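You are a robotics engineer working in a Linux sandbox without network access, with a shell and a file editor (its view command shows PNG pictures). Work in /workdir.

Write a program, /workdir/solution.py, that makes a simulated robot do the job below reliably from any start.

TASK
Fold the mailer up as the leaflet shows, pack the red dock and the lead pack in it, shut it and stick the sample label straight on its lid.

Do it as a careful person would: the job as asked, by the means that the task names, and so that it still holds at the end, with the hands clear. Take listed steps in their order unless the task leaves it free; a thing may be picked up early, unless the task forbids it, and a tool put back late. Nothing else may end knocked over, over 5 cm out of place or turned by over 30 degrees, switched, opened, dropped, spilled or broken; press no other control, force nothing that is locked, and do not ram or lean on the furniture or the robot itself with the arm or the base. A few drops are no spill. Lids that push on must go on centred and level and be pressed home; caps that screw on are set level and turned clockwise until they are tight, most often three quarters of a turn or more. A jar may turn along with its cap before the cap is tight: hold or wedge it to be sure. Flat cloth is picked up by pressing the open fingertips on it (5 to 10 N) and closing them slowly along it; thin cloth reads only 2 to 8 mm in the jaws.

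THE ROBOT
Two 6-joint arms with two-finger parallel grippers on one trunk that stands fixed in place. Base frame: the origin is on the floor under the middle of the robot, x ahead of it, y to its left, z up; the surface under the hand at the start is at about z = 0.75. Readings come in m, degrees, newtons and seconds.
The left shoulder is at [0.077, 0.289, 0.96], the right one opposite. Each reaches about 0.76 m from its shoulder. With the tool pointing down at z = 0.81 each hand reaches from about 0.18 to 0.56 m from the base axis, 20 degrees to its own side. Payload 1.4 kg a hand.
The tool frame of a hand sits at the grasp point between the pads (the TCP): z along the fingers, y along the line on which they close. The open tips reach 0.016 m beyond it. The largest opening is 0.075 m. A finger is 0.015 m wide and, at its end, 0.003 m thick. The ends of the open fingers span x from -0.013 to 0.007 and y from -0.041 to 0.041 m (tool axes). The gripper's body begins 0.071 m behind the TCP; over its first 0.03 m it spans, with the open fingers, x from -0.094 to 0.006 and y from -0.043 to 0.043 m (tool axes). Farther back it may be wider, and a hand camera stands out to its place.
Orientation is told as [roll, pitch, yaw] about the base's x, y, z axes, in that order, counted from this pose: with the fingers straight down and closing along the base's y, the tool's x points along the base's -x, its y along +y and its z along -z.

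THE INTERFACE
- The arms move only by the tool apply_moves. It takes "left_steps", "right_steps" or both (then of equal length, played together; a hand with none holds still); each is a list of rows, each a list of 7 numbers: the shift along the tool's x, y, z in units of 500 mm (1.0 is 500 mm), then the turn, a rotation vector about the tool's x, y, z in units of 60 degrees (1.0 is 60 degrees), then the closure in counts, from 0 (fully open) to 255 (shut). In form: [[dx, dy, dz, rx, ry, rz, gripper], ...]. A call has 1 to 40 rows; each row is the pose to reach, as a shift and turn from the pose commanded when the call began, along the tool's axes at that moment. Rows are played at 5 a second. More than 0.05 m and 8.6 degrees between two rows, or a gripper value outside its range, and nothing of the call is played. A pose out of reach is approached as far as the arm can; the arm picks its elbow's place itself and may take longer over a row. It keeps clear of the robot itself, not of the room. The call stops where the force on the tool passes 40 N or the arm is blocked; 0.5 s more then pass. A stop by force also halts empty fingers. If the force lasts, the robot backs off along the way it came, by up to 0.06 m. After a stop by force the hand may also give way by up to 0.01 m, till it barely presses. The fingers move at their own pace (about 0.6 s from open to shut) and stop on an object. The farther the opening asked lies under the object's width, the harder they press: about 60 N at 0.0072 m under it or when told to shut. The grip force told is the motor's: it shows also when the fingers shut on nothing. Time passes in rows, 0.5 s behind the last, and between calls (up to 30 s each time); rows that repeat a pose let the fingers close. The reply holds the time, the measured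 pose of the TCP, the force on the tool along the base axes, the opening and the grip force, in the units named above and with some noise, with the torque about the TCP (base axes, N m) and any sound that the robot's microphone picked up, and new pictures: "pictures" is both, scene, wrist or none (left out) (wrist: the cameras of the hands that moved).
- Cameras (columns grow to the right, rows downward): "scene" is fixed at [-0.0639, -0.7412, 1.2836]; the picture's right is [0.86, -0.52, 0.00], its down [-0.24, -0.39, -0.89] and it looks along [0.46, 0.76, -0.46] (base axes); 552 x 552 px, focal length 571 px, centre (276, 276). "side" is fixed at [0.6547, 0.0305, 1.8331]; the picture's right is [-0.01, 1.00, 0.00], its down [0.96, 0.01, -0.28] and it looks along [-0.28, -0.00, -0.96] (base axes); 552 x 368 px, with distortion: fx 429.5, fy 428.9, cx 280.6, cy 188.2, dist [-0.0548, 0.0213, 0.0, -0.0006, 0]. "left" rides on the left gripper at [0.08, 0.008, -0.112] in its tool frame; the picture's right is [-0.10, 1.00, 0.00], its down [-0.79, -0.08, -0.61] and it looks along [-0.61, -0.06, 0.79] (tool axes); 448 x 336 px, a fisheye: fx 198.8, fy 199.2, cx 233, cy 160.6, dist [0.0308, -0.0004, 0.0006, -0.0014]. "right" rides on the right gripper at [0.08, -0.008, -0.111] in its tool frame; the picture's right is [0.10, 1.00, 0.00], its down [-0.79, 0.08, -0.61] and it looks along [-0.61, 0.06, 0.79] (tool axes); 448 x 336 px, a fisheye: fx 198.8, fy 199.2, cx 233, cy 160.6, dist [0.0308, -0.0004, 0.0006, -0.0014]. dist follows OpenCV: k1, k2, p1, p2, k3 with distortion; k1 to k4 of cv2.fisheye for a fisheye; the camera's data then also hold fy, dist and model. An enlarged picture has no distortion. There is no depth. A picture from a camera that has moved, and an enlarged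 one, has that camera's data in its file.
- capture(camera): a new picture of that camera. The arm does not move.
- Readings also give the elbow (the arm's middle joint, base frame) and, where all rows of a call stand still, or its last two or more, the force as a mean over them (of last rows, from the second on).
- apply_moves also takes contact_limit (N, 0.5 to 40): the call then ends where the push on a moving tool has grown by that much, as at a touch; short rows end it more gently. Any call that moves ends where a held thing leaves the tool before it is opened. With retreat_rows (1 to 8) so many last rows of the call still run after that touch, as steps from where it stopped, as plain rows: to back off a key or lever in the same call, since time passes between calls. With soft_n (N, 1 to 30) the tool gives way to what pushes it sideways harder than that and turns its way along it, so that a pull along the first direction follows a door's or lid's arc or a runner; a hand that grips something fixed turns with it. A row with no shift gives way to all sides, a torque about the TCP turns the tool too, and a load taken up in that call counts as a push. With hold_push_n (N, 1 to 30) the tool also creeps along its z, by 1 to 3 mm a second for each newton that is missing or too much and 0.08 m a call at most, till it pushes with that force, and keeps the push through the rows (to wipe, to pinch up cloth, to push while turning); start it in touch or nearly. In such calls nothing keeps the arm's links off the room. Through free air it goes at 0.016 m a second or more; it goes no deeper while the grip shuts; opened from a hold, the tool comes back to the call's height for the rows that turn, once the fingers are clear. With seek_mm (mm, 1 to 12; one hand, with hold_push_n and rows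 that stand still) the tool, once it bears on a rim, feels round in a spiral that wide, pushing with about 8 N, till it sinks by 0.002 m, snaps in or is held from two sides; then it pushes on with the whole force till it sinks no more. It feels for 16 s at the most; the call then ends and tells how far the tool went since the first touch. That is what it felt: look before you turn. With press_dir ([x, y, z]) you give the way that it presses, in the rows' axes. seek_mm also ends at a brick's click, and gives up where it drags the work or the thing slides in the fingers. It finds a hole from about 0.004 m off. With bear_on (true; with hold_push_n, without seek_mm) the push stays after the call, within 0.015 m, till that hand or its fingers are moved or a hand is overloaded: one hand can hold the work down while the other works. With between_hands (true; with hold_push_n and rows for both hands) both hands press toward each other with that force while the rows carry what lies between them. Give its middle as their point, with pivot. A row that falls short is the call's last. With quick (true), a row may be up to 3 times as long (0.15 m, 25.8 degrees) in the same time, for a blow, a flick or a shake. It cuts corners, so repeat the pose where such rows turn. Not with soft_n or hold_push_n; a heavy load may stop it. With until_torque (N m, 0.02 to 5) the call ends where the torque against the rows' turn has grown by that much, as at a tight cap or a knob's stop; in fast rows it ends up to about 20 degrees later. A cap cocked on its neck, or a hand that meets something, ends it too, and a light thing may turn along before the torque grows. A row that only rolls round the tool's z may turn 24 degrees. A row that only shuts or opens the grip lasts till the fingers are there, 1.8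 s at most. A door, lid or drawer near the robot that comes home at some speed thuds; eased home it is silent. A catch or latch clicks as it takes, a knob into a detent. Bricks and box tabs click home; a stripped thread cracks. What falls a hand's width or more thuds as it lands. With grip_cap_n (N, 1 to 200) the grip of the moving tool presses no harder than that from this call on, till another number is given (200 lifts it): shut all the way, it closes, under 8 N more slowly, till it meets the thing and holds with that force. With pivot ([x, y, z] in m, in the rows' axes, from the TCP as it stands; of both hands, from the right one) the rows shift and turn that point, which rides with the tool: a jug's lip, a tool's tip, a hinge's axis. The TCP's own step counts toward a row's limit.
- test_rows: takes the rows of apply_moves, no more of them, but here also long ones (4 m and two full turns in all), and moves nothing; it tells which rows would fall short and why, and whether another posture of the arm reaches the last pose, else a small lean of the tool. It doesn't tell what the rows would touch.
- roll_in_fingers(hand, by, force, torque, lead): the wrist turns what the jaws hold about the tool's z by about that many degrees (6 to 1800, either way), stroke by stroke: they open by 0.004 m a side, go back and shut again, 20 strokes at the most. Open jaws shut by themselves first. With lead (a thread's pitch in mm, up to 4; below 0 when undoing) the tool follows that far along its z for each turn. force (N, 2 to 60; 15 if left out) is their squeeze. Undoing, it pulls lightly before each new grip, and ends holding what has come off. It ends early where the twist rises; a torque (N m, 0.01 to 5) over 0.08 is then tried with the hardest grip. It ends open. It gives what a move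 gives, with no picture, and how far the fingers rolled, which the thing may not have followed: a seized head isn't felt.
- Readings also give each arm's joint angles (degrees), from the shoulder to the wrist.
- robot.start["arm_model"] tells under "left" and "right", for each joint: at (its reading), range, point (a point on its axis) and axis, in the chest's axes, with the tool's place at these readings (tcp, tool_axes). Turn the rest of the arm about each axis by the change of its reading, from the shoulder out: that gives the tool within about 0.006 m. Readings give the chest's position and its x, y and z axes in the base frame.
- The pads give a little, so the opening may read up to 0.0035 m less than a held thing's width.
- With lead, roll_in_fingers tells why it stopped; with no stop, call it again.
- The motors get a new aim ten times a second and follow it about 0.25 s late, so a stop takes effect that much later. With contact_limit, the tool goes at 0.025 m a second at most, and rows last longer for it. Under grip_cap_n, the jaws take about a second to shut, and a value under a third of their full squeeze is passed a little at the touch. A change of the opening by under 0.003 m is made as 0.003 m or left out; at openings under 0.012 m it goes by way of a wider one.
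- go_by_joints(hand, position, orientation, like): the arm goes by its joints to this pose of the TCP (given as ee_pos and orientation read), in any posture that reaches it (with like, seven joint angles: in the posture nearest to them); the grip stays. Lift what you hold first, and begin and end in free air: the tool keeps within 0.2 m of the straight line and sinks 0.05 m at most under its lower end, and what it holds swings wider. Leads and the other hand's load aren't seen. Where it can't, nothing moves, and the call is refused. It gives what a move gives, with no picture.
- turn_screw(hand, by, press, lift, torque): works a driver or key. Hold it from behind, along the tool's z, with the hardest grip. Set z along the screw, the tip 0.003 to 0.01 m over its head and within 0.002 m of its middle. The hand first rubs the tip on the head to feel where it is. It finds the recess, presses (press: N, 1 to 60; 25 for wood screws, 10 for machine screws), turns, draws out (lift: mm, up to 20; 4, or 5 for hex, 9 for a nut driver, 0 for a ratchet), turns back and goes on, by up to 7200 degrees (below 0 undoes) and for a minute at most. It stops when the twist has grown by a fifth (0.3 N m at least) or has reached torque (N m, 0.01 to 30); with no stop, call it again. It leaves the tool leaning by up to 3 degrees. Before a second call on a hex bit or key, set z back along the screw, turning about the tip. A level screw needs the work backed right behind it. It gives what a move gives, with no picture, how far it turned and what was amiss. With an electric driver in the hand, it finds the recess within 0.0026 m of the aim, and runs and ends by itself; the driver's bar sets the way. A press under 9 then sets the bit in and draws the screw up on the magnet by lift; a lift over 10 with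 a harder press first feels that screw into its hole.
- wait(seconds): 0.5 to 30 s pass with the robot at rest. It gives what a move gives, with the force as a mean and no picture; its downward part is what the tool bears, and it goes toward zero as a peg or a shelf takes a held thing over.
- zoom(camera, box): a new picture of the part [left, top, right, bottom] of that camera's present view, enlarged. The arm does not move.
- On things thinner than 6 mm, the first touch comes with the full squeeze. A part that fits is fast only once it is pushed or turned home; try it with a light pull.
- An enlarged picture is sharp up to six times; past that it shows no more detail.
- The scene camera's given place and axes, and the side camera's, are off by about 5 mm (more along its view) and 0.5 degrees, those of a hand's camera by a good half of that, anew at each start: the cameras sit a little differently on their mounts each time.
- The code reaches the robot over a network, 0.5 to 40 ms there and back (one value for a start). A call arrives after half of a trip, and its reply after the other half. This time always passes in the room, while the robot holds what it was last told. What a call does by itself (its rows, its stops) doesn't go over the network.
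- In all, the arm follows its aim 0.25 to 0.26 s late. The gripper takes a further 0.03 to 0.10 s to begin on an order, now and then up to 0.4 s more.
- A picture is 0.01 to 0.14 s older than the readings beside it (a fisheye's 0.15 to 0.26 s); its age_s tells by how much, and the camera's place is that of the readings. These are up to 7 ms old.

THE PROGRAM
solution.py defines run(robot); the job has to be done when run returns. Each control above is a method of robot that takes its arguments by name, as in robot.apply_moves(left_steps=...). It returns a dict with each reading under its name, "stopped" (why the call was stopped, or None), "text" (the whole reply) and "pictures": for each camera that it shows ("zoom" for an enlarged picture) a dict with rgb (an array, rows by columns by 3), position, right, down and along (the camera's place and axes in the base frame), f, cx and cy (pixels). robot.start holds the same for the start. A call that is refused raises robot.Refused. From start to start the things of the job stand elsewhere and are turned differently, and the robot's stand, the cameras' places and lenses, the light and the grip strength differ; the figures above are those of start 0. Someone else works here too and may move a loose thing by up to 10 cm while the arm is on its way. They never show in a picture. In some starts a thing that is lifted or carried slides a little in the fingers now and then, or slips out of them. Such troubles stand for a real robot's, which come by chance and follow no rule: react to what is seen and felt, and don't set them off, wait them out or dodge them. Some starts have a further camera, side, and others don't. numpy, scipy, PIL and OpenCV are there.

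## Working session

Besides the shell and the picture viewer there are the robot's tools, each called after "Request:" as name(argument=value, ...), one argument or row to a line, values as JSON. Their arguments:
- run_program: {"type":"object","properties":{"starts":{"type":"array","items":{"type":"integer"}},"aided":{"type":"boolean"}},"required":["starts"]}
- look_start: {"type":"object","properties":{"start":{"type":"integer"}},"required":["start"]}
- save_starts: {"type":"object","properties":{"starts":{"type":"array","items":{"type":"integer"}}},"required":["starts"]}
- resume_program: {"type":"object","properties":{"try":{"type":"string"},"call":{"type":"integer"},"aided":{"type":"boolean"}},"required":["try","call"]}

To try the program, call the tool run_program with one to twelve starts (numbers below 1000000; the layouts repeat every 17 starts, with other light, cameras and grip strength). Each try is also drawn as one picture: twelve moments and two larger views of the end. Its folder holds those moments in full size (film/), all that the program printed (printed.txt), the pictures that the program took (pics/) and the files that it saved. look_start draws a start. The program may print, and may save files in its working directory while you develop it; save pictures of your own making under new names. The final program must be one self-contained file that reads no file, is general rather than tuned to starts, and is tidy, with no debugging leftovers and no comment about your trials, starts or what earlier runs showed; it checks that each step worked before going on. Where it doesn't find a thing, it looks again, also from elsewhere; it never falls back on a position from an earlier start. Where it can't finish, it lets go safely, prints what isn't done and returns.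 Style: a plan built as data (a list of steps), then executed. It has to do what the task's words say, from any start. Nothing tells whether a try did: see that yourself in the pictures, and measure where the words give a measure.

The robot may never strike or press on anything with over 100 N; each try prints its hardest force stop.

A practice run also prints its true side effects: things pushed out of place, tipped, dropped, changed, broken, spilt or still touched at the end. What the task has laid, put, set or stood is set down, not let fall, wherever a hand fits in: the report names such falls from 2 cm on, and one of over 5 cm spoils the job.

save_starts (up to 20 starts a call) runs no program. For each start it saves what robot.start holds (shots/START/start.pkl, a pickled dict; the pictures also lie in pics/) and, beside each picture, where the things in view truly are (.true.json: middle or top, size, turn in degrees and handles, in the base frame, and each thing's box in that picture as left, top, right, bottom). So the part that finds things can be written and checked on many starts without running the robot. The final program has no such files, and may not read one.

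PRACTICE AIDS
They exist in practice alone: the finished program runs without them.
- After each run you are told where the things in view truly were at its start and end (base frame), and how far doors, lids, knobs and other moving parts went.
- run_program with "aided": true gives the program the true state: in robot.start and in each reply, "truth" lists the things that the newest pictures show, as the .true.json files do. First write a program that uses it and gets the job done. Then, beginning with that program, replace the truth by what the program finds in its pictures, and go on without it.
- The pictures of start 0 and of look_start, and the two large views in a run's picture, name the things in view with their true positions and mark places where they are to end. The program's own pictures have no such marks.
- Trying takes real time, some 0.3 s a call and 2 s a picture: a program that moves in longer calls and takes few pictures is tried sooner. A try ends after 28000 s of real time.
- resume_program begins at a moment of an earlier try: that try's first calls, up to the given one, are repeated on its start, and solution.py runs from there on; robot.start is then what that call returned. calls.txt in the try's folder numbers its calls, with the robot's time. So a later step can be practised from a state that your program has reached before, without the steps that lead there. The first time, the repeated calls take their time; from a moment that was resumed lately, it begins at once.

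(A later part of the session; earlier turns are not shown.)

View /workdir/v/a.png

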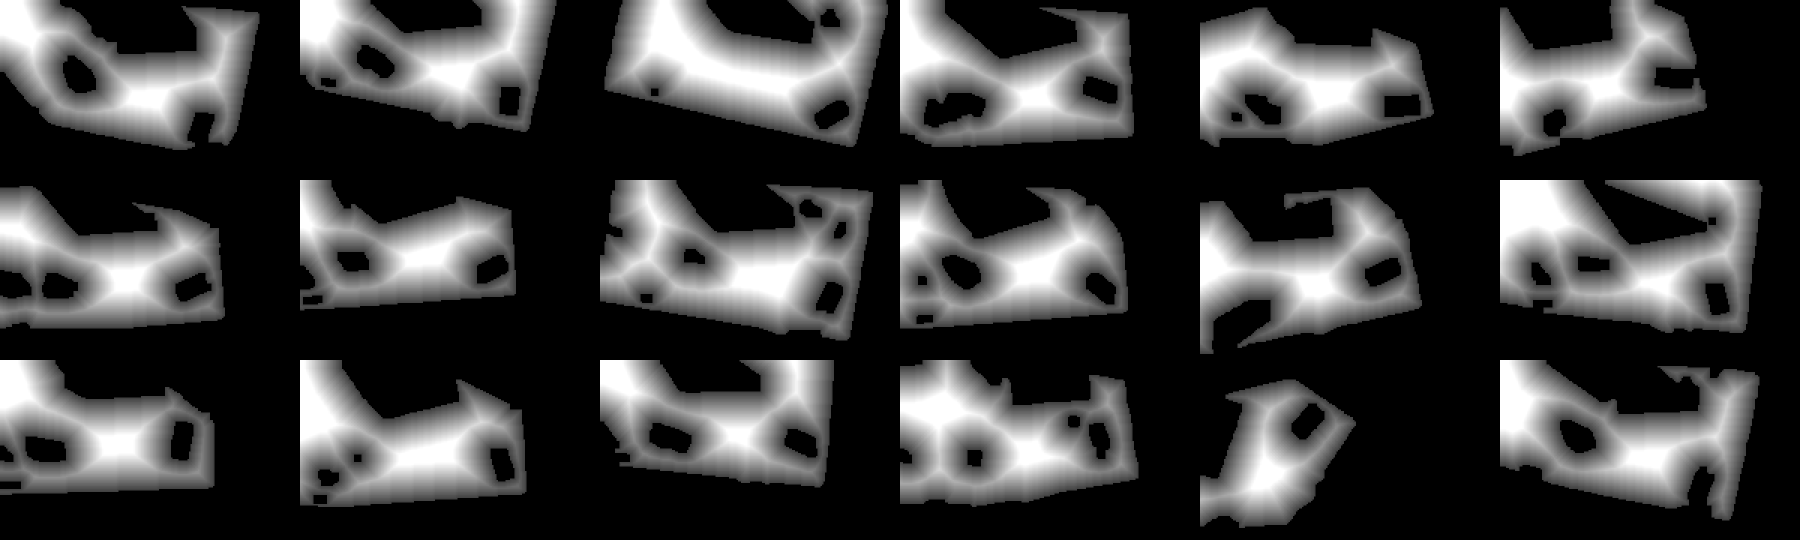

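```bash
cd /workdir && ls && wc -l src/*.py exp/*.py
```

```text
__pycache__
dr.sh
dry.py
ed.py
exp
last.sh
mk.sh
mont.py
old
pics
runs
shots
solution.py
src
start0
sum.sh
v
   128 src/a_geom.py
   107 src/b_kin.py
    74 src/c_cam.py
   138 src/d_blank.py
    80 src/e_room.py
   263 src/f_rig.py
    96 src/g_acalib.py
   274 src/g_track.py
   129 src/g_zsurvey.py
   176 src/h_stroke.py
   337 src/i_fold.py
    48 src/p_plan.py
     4 exp/c0.py
    45 exp/calib0.py
    28 exp/calib1.py
    10 exp/calib2.py
    19 exp/calib3.py
   122 exp/dev.py
    23 exp/e1.py
    26 exp/e10.py
    39 exp/e11.py
    28 exp/e2.py
    28 exp/e3.py
    19 exp/e4.py
    14 exp/e5.py
    23 exp/e6.py
    10 exp/e7.py
    25 exp/e8.py
    12 exp/e9.py
    13 exp/f1.py
    23 exp/f2.py
    15 exp/f3.py
    28 exp/f4.py
    29 exp/f5.py
    15 exp/f6.py
    14 exp/f7.py
    12 exp/f8.py
     5 exp/f9.py
    24 exp/feas.py
     9 exp/id1.py
    17 exp/id2.py
    12 exp/id3.py
     8 exp/k0.py
     6 exp/k1.py
    17 exp/kin0.py
    38 exp/lib.py
    11 exp/maps.py
    11 exp/p0.py
    10 exp/p1.py
    32 exp/p2.py
    26 exp/p3.py
    23 exp/p4.py
    30 exp/p5.py
    15 exp/q1.py
    14 exp/q2.py
    17 exp/q3.py
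     9 exp/q4.py
    23 exp/rect.py
    10 exp/t_balls.py
    12 exp/t_blank.py
    14 exp/t_track.py
  2867 total
```

```bash
cd /workdir && cat src/a_geom.py src/b_kin.py src/e_room.py
```

```text
import copy
import re
from collections import Counter, namedtuple

import numpy as np
import cv2
from scipy.ndimage import map_coordinates
from scipy.optimize import least_squares
from scipy.spatial import ConvexHull
from scipy.spatial.transform import Rotation

# ---------------------------------------------------------------- geometry
TABLE_Z = 0.75
DOWN = np.diag([-1.0, 1.0, -1.0])
EX, EY, EZ = np.eye(3)


class Trouble(Exception):
    """A step that could not be done."""


def rv(v):
    """Rotation matrices of rotation vectors."""
    v = np.array(v, float)
    return Rotation.from_rotvec(v.reshape(-1, 3)).as_matrix().reshape(v.shape + (3,))


def rot(axis, degrees):
    return rv(np.asarray(axis, float) * np.radians(degrees)[..., None])


def log_rot(R):
    return Rotation.from_matrix(R.reshape(-1, 3, 3)).as_rotvec().reshape(R.shape[:-1])


def turned(R, v):
    return (R @ np.asarray(v, float)[..., None])[..., 0]


def pose(R, p):
    T = np.zeros(np.broadcast_shapes(np.shape(R)[:-2], np.shape(p)[:-1]) + (4, 4))
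    T[..., :3, :3], T[..., :3, 3], T[..., 3, 3] = R, p, 1
    return T


def shift(p):
    return pose(np.eye(3), p)


def turn_about(point, axis, degrees):
    R = rot(axis, degrees)
    return pose(R, point - turned(R, point))


def inv(T):
    R = T[..., :3, :3].swapaxes(-1, -2)
    return pose(R, -turned(R, T[..., :3, 3]))


def apply(T, P):
    """Points moved by one pose, or a list of points moved by each of many poses."""
    P = np.asarray(P, float) @ T[..., :3, :3].swapaxes(-1, -2)
    return P + (T[..., None, :3, 3] if P.ndim >= T.ndim > 2 else T[..., :3, 3])


def blend(A, B, t):
    t = np.asarray(t, float)[..., None]
    return pose(A[:3, :3] @ rv(t * log_rot(A[:3, :3].T @ B[:3, :3])), A[:3, 3] + t * (B[:3, 3] - A[:3, 3]))


def gap(A, B):
    """Distance (m) and angle (degrees) between poses."""
    D = inv(A) @ B
    return norm(D[..., :3, 3]), np.degrees(norm(log_rot(D[..., :3, :3])))


def norm(v):
    return np.linalg.norm(v, axis=-1)


def unit(v):
    v = np.asarray(v, float)
    return v / norm(v)[..., None]


def mm(*v):
    return np.array(v, float) / 1000


def wrap(degrees, period=360):
    return (degrees + period / 2) % period - period / 2


def flat_pose(x, y, yaw, z=TABLE_Z):
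    return pose(rot(EZ, yaw), np.stack(np.broadcast_arrays(x, y, z), -1))


def yaw_of(T):
    return np.degrees(np.arctan2(T[..., 1, 0], T[..., 0, 0]))


def tool_axes(roll, pitch, yaw):
    return rot(EZ, yaw) @ rot(EY, pitch) @ rot(EX, roll) @ DOWN


def pointing(fingers, camera):
    """Tool axes with the fingers along one direction and the camera's side toward another."""
    z = unit(fingers)
    y = unit(np.cross(z, camera))
    return np.stack(np.broadcast_arrays(np.cross(y, z), y, z), -1)


def search(cost, size, first=None, count=160, rounds=7, spread=1.0):
    """Lowest cost found by sampling ever closer round the best samples, and where it lies."""
    best = np.zeros(size) if first is None else first
    X = best + spread * RANDOM.standard_normal((3 * count, size))
    for k in range(rounds):
        X[0] = best
        costs = cost(X)
        order = np.argsort(costs)
        best, lowest, parents = X[order[0]], costs[order[0]], X[order[:max(2, 14 - 2 * k)]]
        X = parents[RANDOM.integers(len(parents), size=count)]
        X = X + spread * 0.45 * 0.72 ** k * RANDOM.standard_normal(X.shape) * (RANDOM.random(X.shape) < 0.6)
    return lowest, best


RANDOM = np.random.default_rng(0)

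# ---------------------------------------------------------------- arm model
# A hand's pose has the tool's axes and its origin between the fingertips.
SIDE = {'left': 1, 'right': -1}
JOINT_RANGE = np.radians([[-148, 173], [-88, 118], [22, 175], [-88, 88], [2, 178], [-118, 118]])
FRICTION = np.radians([0.35, 1.1, 0.65, 0.68, 0.8, 0.65])     # how far a joint trails its command
BACKLASH = np.radians([0.19, 0.05, 0.06, 0.1, 0.12, 0.14])
STIFFNESS = np.array([80.0, 80, 80, 10, 10, 10])              # N m per radian
SAG = np.radians([0, 0.1, 0.22, 0.2, 0.5, 0])                 # per N m of gravity load
TIP = shift(mm(1, 0, 16))                                     # from the TCP
OPEN, SHUT = 0.075, 0.0


def arm_chain(s):
    points = np.array([[.06, .3 * s, .9191], [.08, .3 * s, .96], [.08, .3 * s, 1.224],
                       [.02, .3 * s, 1.469], [.02, .3 * s, 1.543], [.02, .3 * s, 1.543]])
    axes = np.array([-s * EZ, EY, EY, EY, -s * EX, EY])
    return points, axes, pose([[1, 0, 0], [0, 0, -s], [0, s, 0]], [.064, .1337 * s, 1.543]) @ TIP


CHAIN = {hand: arm_chain(s) for hand, s in SIDE.items()}


def link_moves(hand, q):
    """How each link has moved from its place in the stretched arm."""
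    points, axes, _ = CHAIN[hand]
    T = turn_about(points, axes, np.degrees(q))
    for j in range(1, 6):
        T[..., j, :, :] = T[..., j - 1, :, :] @ T[..., j, :, :]
    return T


def fk(hand, q):
    return link_moves(hand, q)[..., 5, :, :] @ CHAIN[hand][2]


def ik(hand, T):
    """Joint angles for poses of the hand; out of reach, the elbow passes its range."""
    s, x, z = SIDE[hand], T[..., :3, 0], T[..., :3, 2]
    wrist = T[..., :3, 3] - 0.045 * x - 0.1823 * z - [0.06, 0.3 * s, 0.96]
    heading = np.arctan2(wrist[..., 1], wrist[..., 0])
    ahead = np.stack([np.cos(heading), np.sin(heading), 0 * heading], -1)
    pitch = np.arctan2((z * ahead).sum(-1), z[..., 2]) % (2 * np.pi)
    x0 = ahead * np.cos(pitch)[..., None] - EZ * np.sin(pitch)[..., None]
    r, h = norm(wrist[..., :2]) - 0.02 - 0.074 * np.sin(pitch), wrist[..., 2] - 0.074 * np.cos(pitch)
    upper, fore = 0.264, np.hypot(0.06, 0.245)
    c = (r * r + h * h - upper ** 2 - fore ** 2) / (2 * upper * fore)
    bend = np.arccos(np.clip(c, -1, 1)) - np.maximum(c - 1, 0)
    q2, q3 = np.arctan2(r, h) - np.arctan2(fore * np.sin(bend), upper + fore * np.cos(bend)), bend + np.arctan2(0.06, 0.245)
    return np.stack([-s * heading, q2, q3, pitch - q2 - q3, np.arccos(np.clip(-s * np.cross(ahead, z)[..., 2], -1, 1)),
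                     np.arctan2(-s * (x * np.cross(z, x0)).sum(-1), (x * x0).sum(-1))], -1)


def joint_margin(q):
    """Degrees left to the nearest joint stop."""
    return np.degrees(np.minimum(q - JOINT_RANGE[:, 0], JOINT_RANGE[:, 1] - q).min(-1))


def joint_lines(hand, q):
    T, (points, axes, tool) = link_moves(hand, q), CHAIN[hand]
    return turned(T[..., :3, :3], points) + T[..., :3, 3], turned(T[..., :3, :3], axes), T[..., 5, :, :] @ tool


def gravity_load(hand, q):
    P, A, T = joint_lines(hand, q)
    masses = [(P[..., 1:3, :].mean(-2), 1.2, 2), (P[..., 2:4, :].mean(-2), 1.0, 3),
              (P[..., 4, :] + 0.04 * SIDE[hand] * A[..., 4, :], 0.4, 4), (apply(T, mm(-45, 0, -126)), 0.9, 6)]
    return sum(9.81 * mass * np.cross(centre[..., None, :] - P, A)[..., 2] * (np.arange(6) < n) for centre, mass, n in masses)


def wrench(push):
    """A force, with no torque unless it comes with one."""
    return np.concatenate([push, np.zeros(np.shape(push))], -1)[..., :6]


def give(hand, q, push):
    """How far each joint's command must lead for the fingertips to push with that force (and torque)."""
    P, A, T = joint_lines(hand, q)
    return turned(np.concatenate([np.cross(A, T[..., None, :3, 3] - P), A], -1), wrench(push)) / STIFFNESS


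def beads(a, b, radius, n):
    """A row of balls from a to b: x, y, z and radius, given in mm."""
    return np.linspace([*a, np.ravel(radius)[0]], [*b, np.ravel(radius)[-1]], n) / 1000


# The arm as balls: one finger and the hand in the hand's axes, the links as in the stretched left arm.
FINGER = np.concatenate([beads((3, 1.3, -3), (2, 3, -28), (2.5, 4.5), 4), beads((-3, 1.3, -3), (-13, 3, -28), (2.5, 4.5), 4),
                         beads((-1, 5, -42), (-5, 10, -66), (7, 12), 3), beads((-23, 5, -42), (-62, 10, -68), (7, 12), 4),
                         beads((-82, 11, -83), (-8, 11, -83), 14, 4)])
HAND = np.concatenate([beads((-45, 0, -150), (-45, 0, -125), 34, 2), beads((84, 0, -135), (84, 0, -135), 21, 1),
                       beads((5, 0, -150), (52, 0, -141), 11, 3), beads((-85, 0, -115), (-85, 0, -115), 24, 1)]
                      + [beads((-76, y, -102), (-12, y, -102), 19, 3) for y in (-29, 0, 29)])
LINKS = {4: beads((20, 305, 1543), (20, 270, 1543), 38, 2), 3: beads((-20, 300, 1500), (-45, 300, 1543), 40, 2),
         2: beads((20, 300, 1469), (20, 300, 1224), 42, 7), 1: beads((80, 300, 1224), (80, 300, 1030), 48, 4)}
RADII = np.concatenate([FINGER, FINGER, HAND, *LINKS.values()])[:, 3]
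FROM_TIP = np.r_[-FINGER[:, 2], -FINGER[:, 2], -HAND[:, 2], np.full(sum(map(len, LINKS.values())), 0.2)]


def arm_balls(hand, q, opening):
    """Centres of the arm's balls."""
    T = link_moves(hand, q)
    finger = FINGER[:, :3] + np.asarray(opening, float)[..., None, None] * EY / 2
    tool = T[..., 5, :, :] @ CHAIN[hand][2]
    return np.concatenate([apply(tool, finger), apply(tool, finger * [1, -1, 1]), apply(tool, HAND[:, :3])]
                          + [apply(T[..., j, :, :], balls[:, :3] * [1, SIDE[hand], 1]) for j, balls in LINKS.items()], -2)


# ---------------------------------------------------------------- room for the arms
def slab(outline, low, high):
    """The bounding planes of a convex outline that is thick from low to high."""
    corners = cv2.convexHull(np.float32(outline)[:, :2] * 1000)
    corners = cv2.approxPolyDP(corners, 1.5, True)[:, 0] / 1000
    sides = np.insert(ConvexHull(corners).equations, 2, 0, 1)
    return np.r_[np.resize(sides, (8, 4)), [[0, 0, 1, -high], [0, 0, -1, low]]]


def block(T, length, width, low, high):
    return slab(np.array([[1, 1], [1, -1], [-1, -1], [-1, 1]]) * [length / 2, width / 2], low, high) @ inv(T)


PANEL_SLABS = np.array([slab(outline, 0, CARD) for _, _, _, outline in PANELS.values()])
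SHELF = block(np.eye(4), 0.31, 0.94, 0.0, 0.925)
BENCH_CORNER, BENCH_CELL = np.array([0.0, -0.8, TABLE_Z]), 0.008
WANTED = np.clip(0.15 * FROM_TIP, 0.002, 0.015)


def slab_distances(slabs, points):
    d = (slabs.swapaxes(0, 1).reshape(-1, 4).astype(np.float32) @ np.c_[points, np.ones(len(points))].T.astype(np.float32))
    d = d.reshape(10, len(slabs), -1)
    side, face = d[:8].max(0), d[8:].max(0)
    return np.hypot(np.maximum(side, 0), np.maximum(face, 0)) + np.minimum(np.maximum(side, face), 0)


class Room:
    """The mailer as it was last seen, and what else stands on the bench."""

    def __init__(self):
        self.M, self.folds, self.worked, self.tried = None, {}, {}, Counter()
        self.places, self.things, self.bench = {}, {}, None

    def free_bench(self, points):
        return map_coordinates(self.bench, np.moveaxis((points - BENCH_CORNER) / BENCH_CELL, -1, 0)[:2], order=1, mode='nearest')

    def crowding(self, balls, folds=None, touching=(), reach=0.03):
        """For each arm in a batch: 0 with room to spare, 1 where it touches something, more where it cuts into it.

        The last bit of the fingers may touch what is named in touching."""
        names, slabs = ['shelf', *self.things], [SHELF, *self.things.values()]
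        if self.M is not None:
            for k, (name, T) in enumerate(panel_poses(self.M, {**self.folds, **(folds or {})}).items()):
                if T[2, 2] < 0.999 or abs(T[2, 3] - TABLE_Z) > 0.002:
                    names.append(name)
                    slabs.append(PANEL_SLABS[k] @ inv(T))
        near = balls[:, :-4]
        d = slab_distances(np.array(slabs), near.reshape(-1, 3)).reshape(len(slabs), len(balls), -1)
        d = np.concatenate([d, [near[..., 2] - TABLE_Z - CARD]]) - RADII[:-4]
        for k, name in enumerate(names + ['bench']):
            if name in touching:
                d[k][:, FROM_TIP[:-4] < (0.015 if name == 'bench' else reach)] = 1
        return np.maximum(1 - d.min(0) / WANTED[:-4], 0).max(1)


class Sweep:
    """The space that an arm takes up, as a grid of distances."""
    CELL, FAR = 0.008, 0.075

    def __init__(self, balls):
        balls = np.c_[balls.reshape(-1, 3), np.resize(RADII, balls.size // 3)]
        balls = balls[np.unique(np.round(balls / [0.004, 0.004, 0.004, 0.001]), axis=0, return_index=True)[1]]
        self.corner = balls[:, :3].min(0) - 0.135
        self.grid = np.full(np.ceil((balls[:, :3].max(0) + 0.135 - self.corner) / self.CELL).astype(int), self.FAR, np.float32)
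        for *centre, radius in balls:
            at, n = (centre - self.corner) / self.CELL, (radius + self.FAR) / self.CELL
            window = tuple(slice(int(c - n) + 1, int(c + n) + 1) for c in at)
            x, y, z = (np.float32((np.arange(w.start, w.stop) - c) * self.CELL) ** 2 for w, c in zip(window, at))
            np.minimum(self.grid[window], np.sqrt(x[:, None, None] + y[:, None] + z) - np.float32(radius), out=self.grid[window])

    def crowding(self, balls):
        d = map_coordinates(self.grid, np.moveaxis((balls - self.corner) / self.CELL, -1, 0), order=1, cval=self.FAR)
        return np.maximum(1 - ((d - RADII).min(-1) - 0.006) / 0.02, 0)


def strain(q):
    """0 for joints well inside their range, 1 at a stop."""
    return np.maximum(1 - joint_margin(q) / 12, 0)
```

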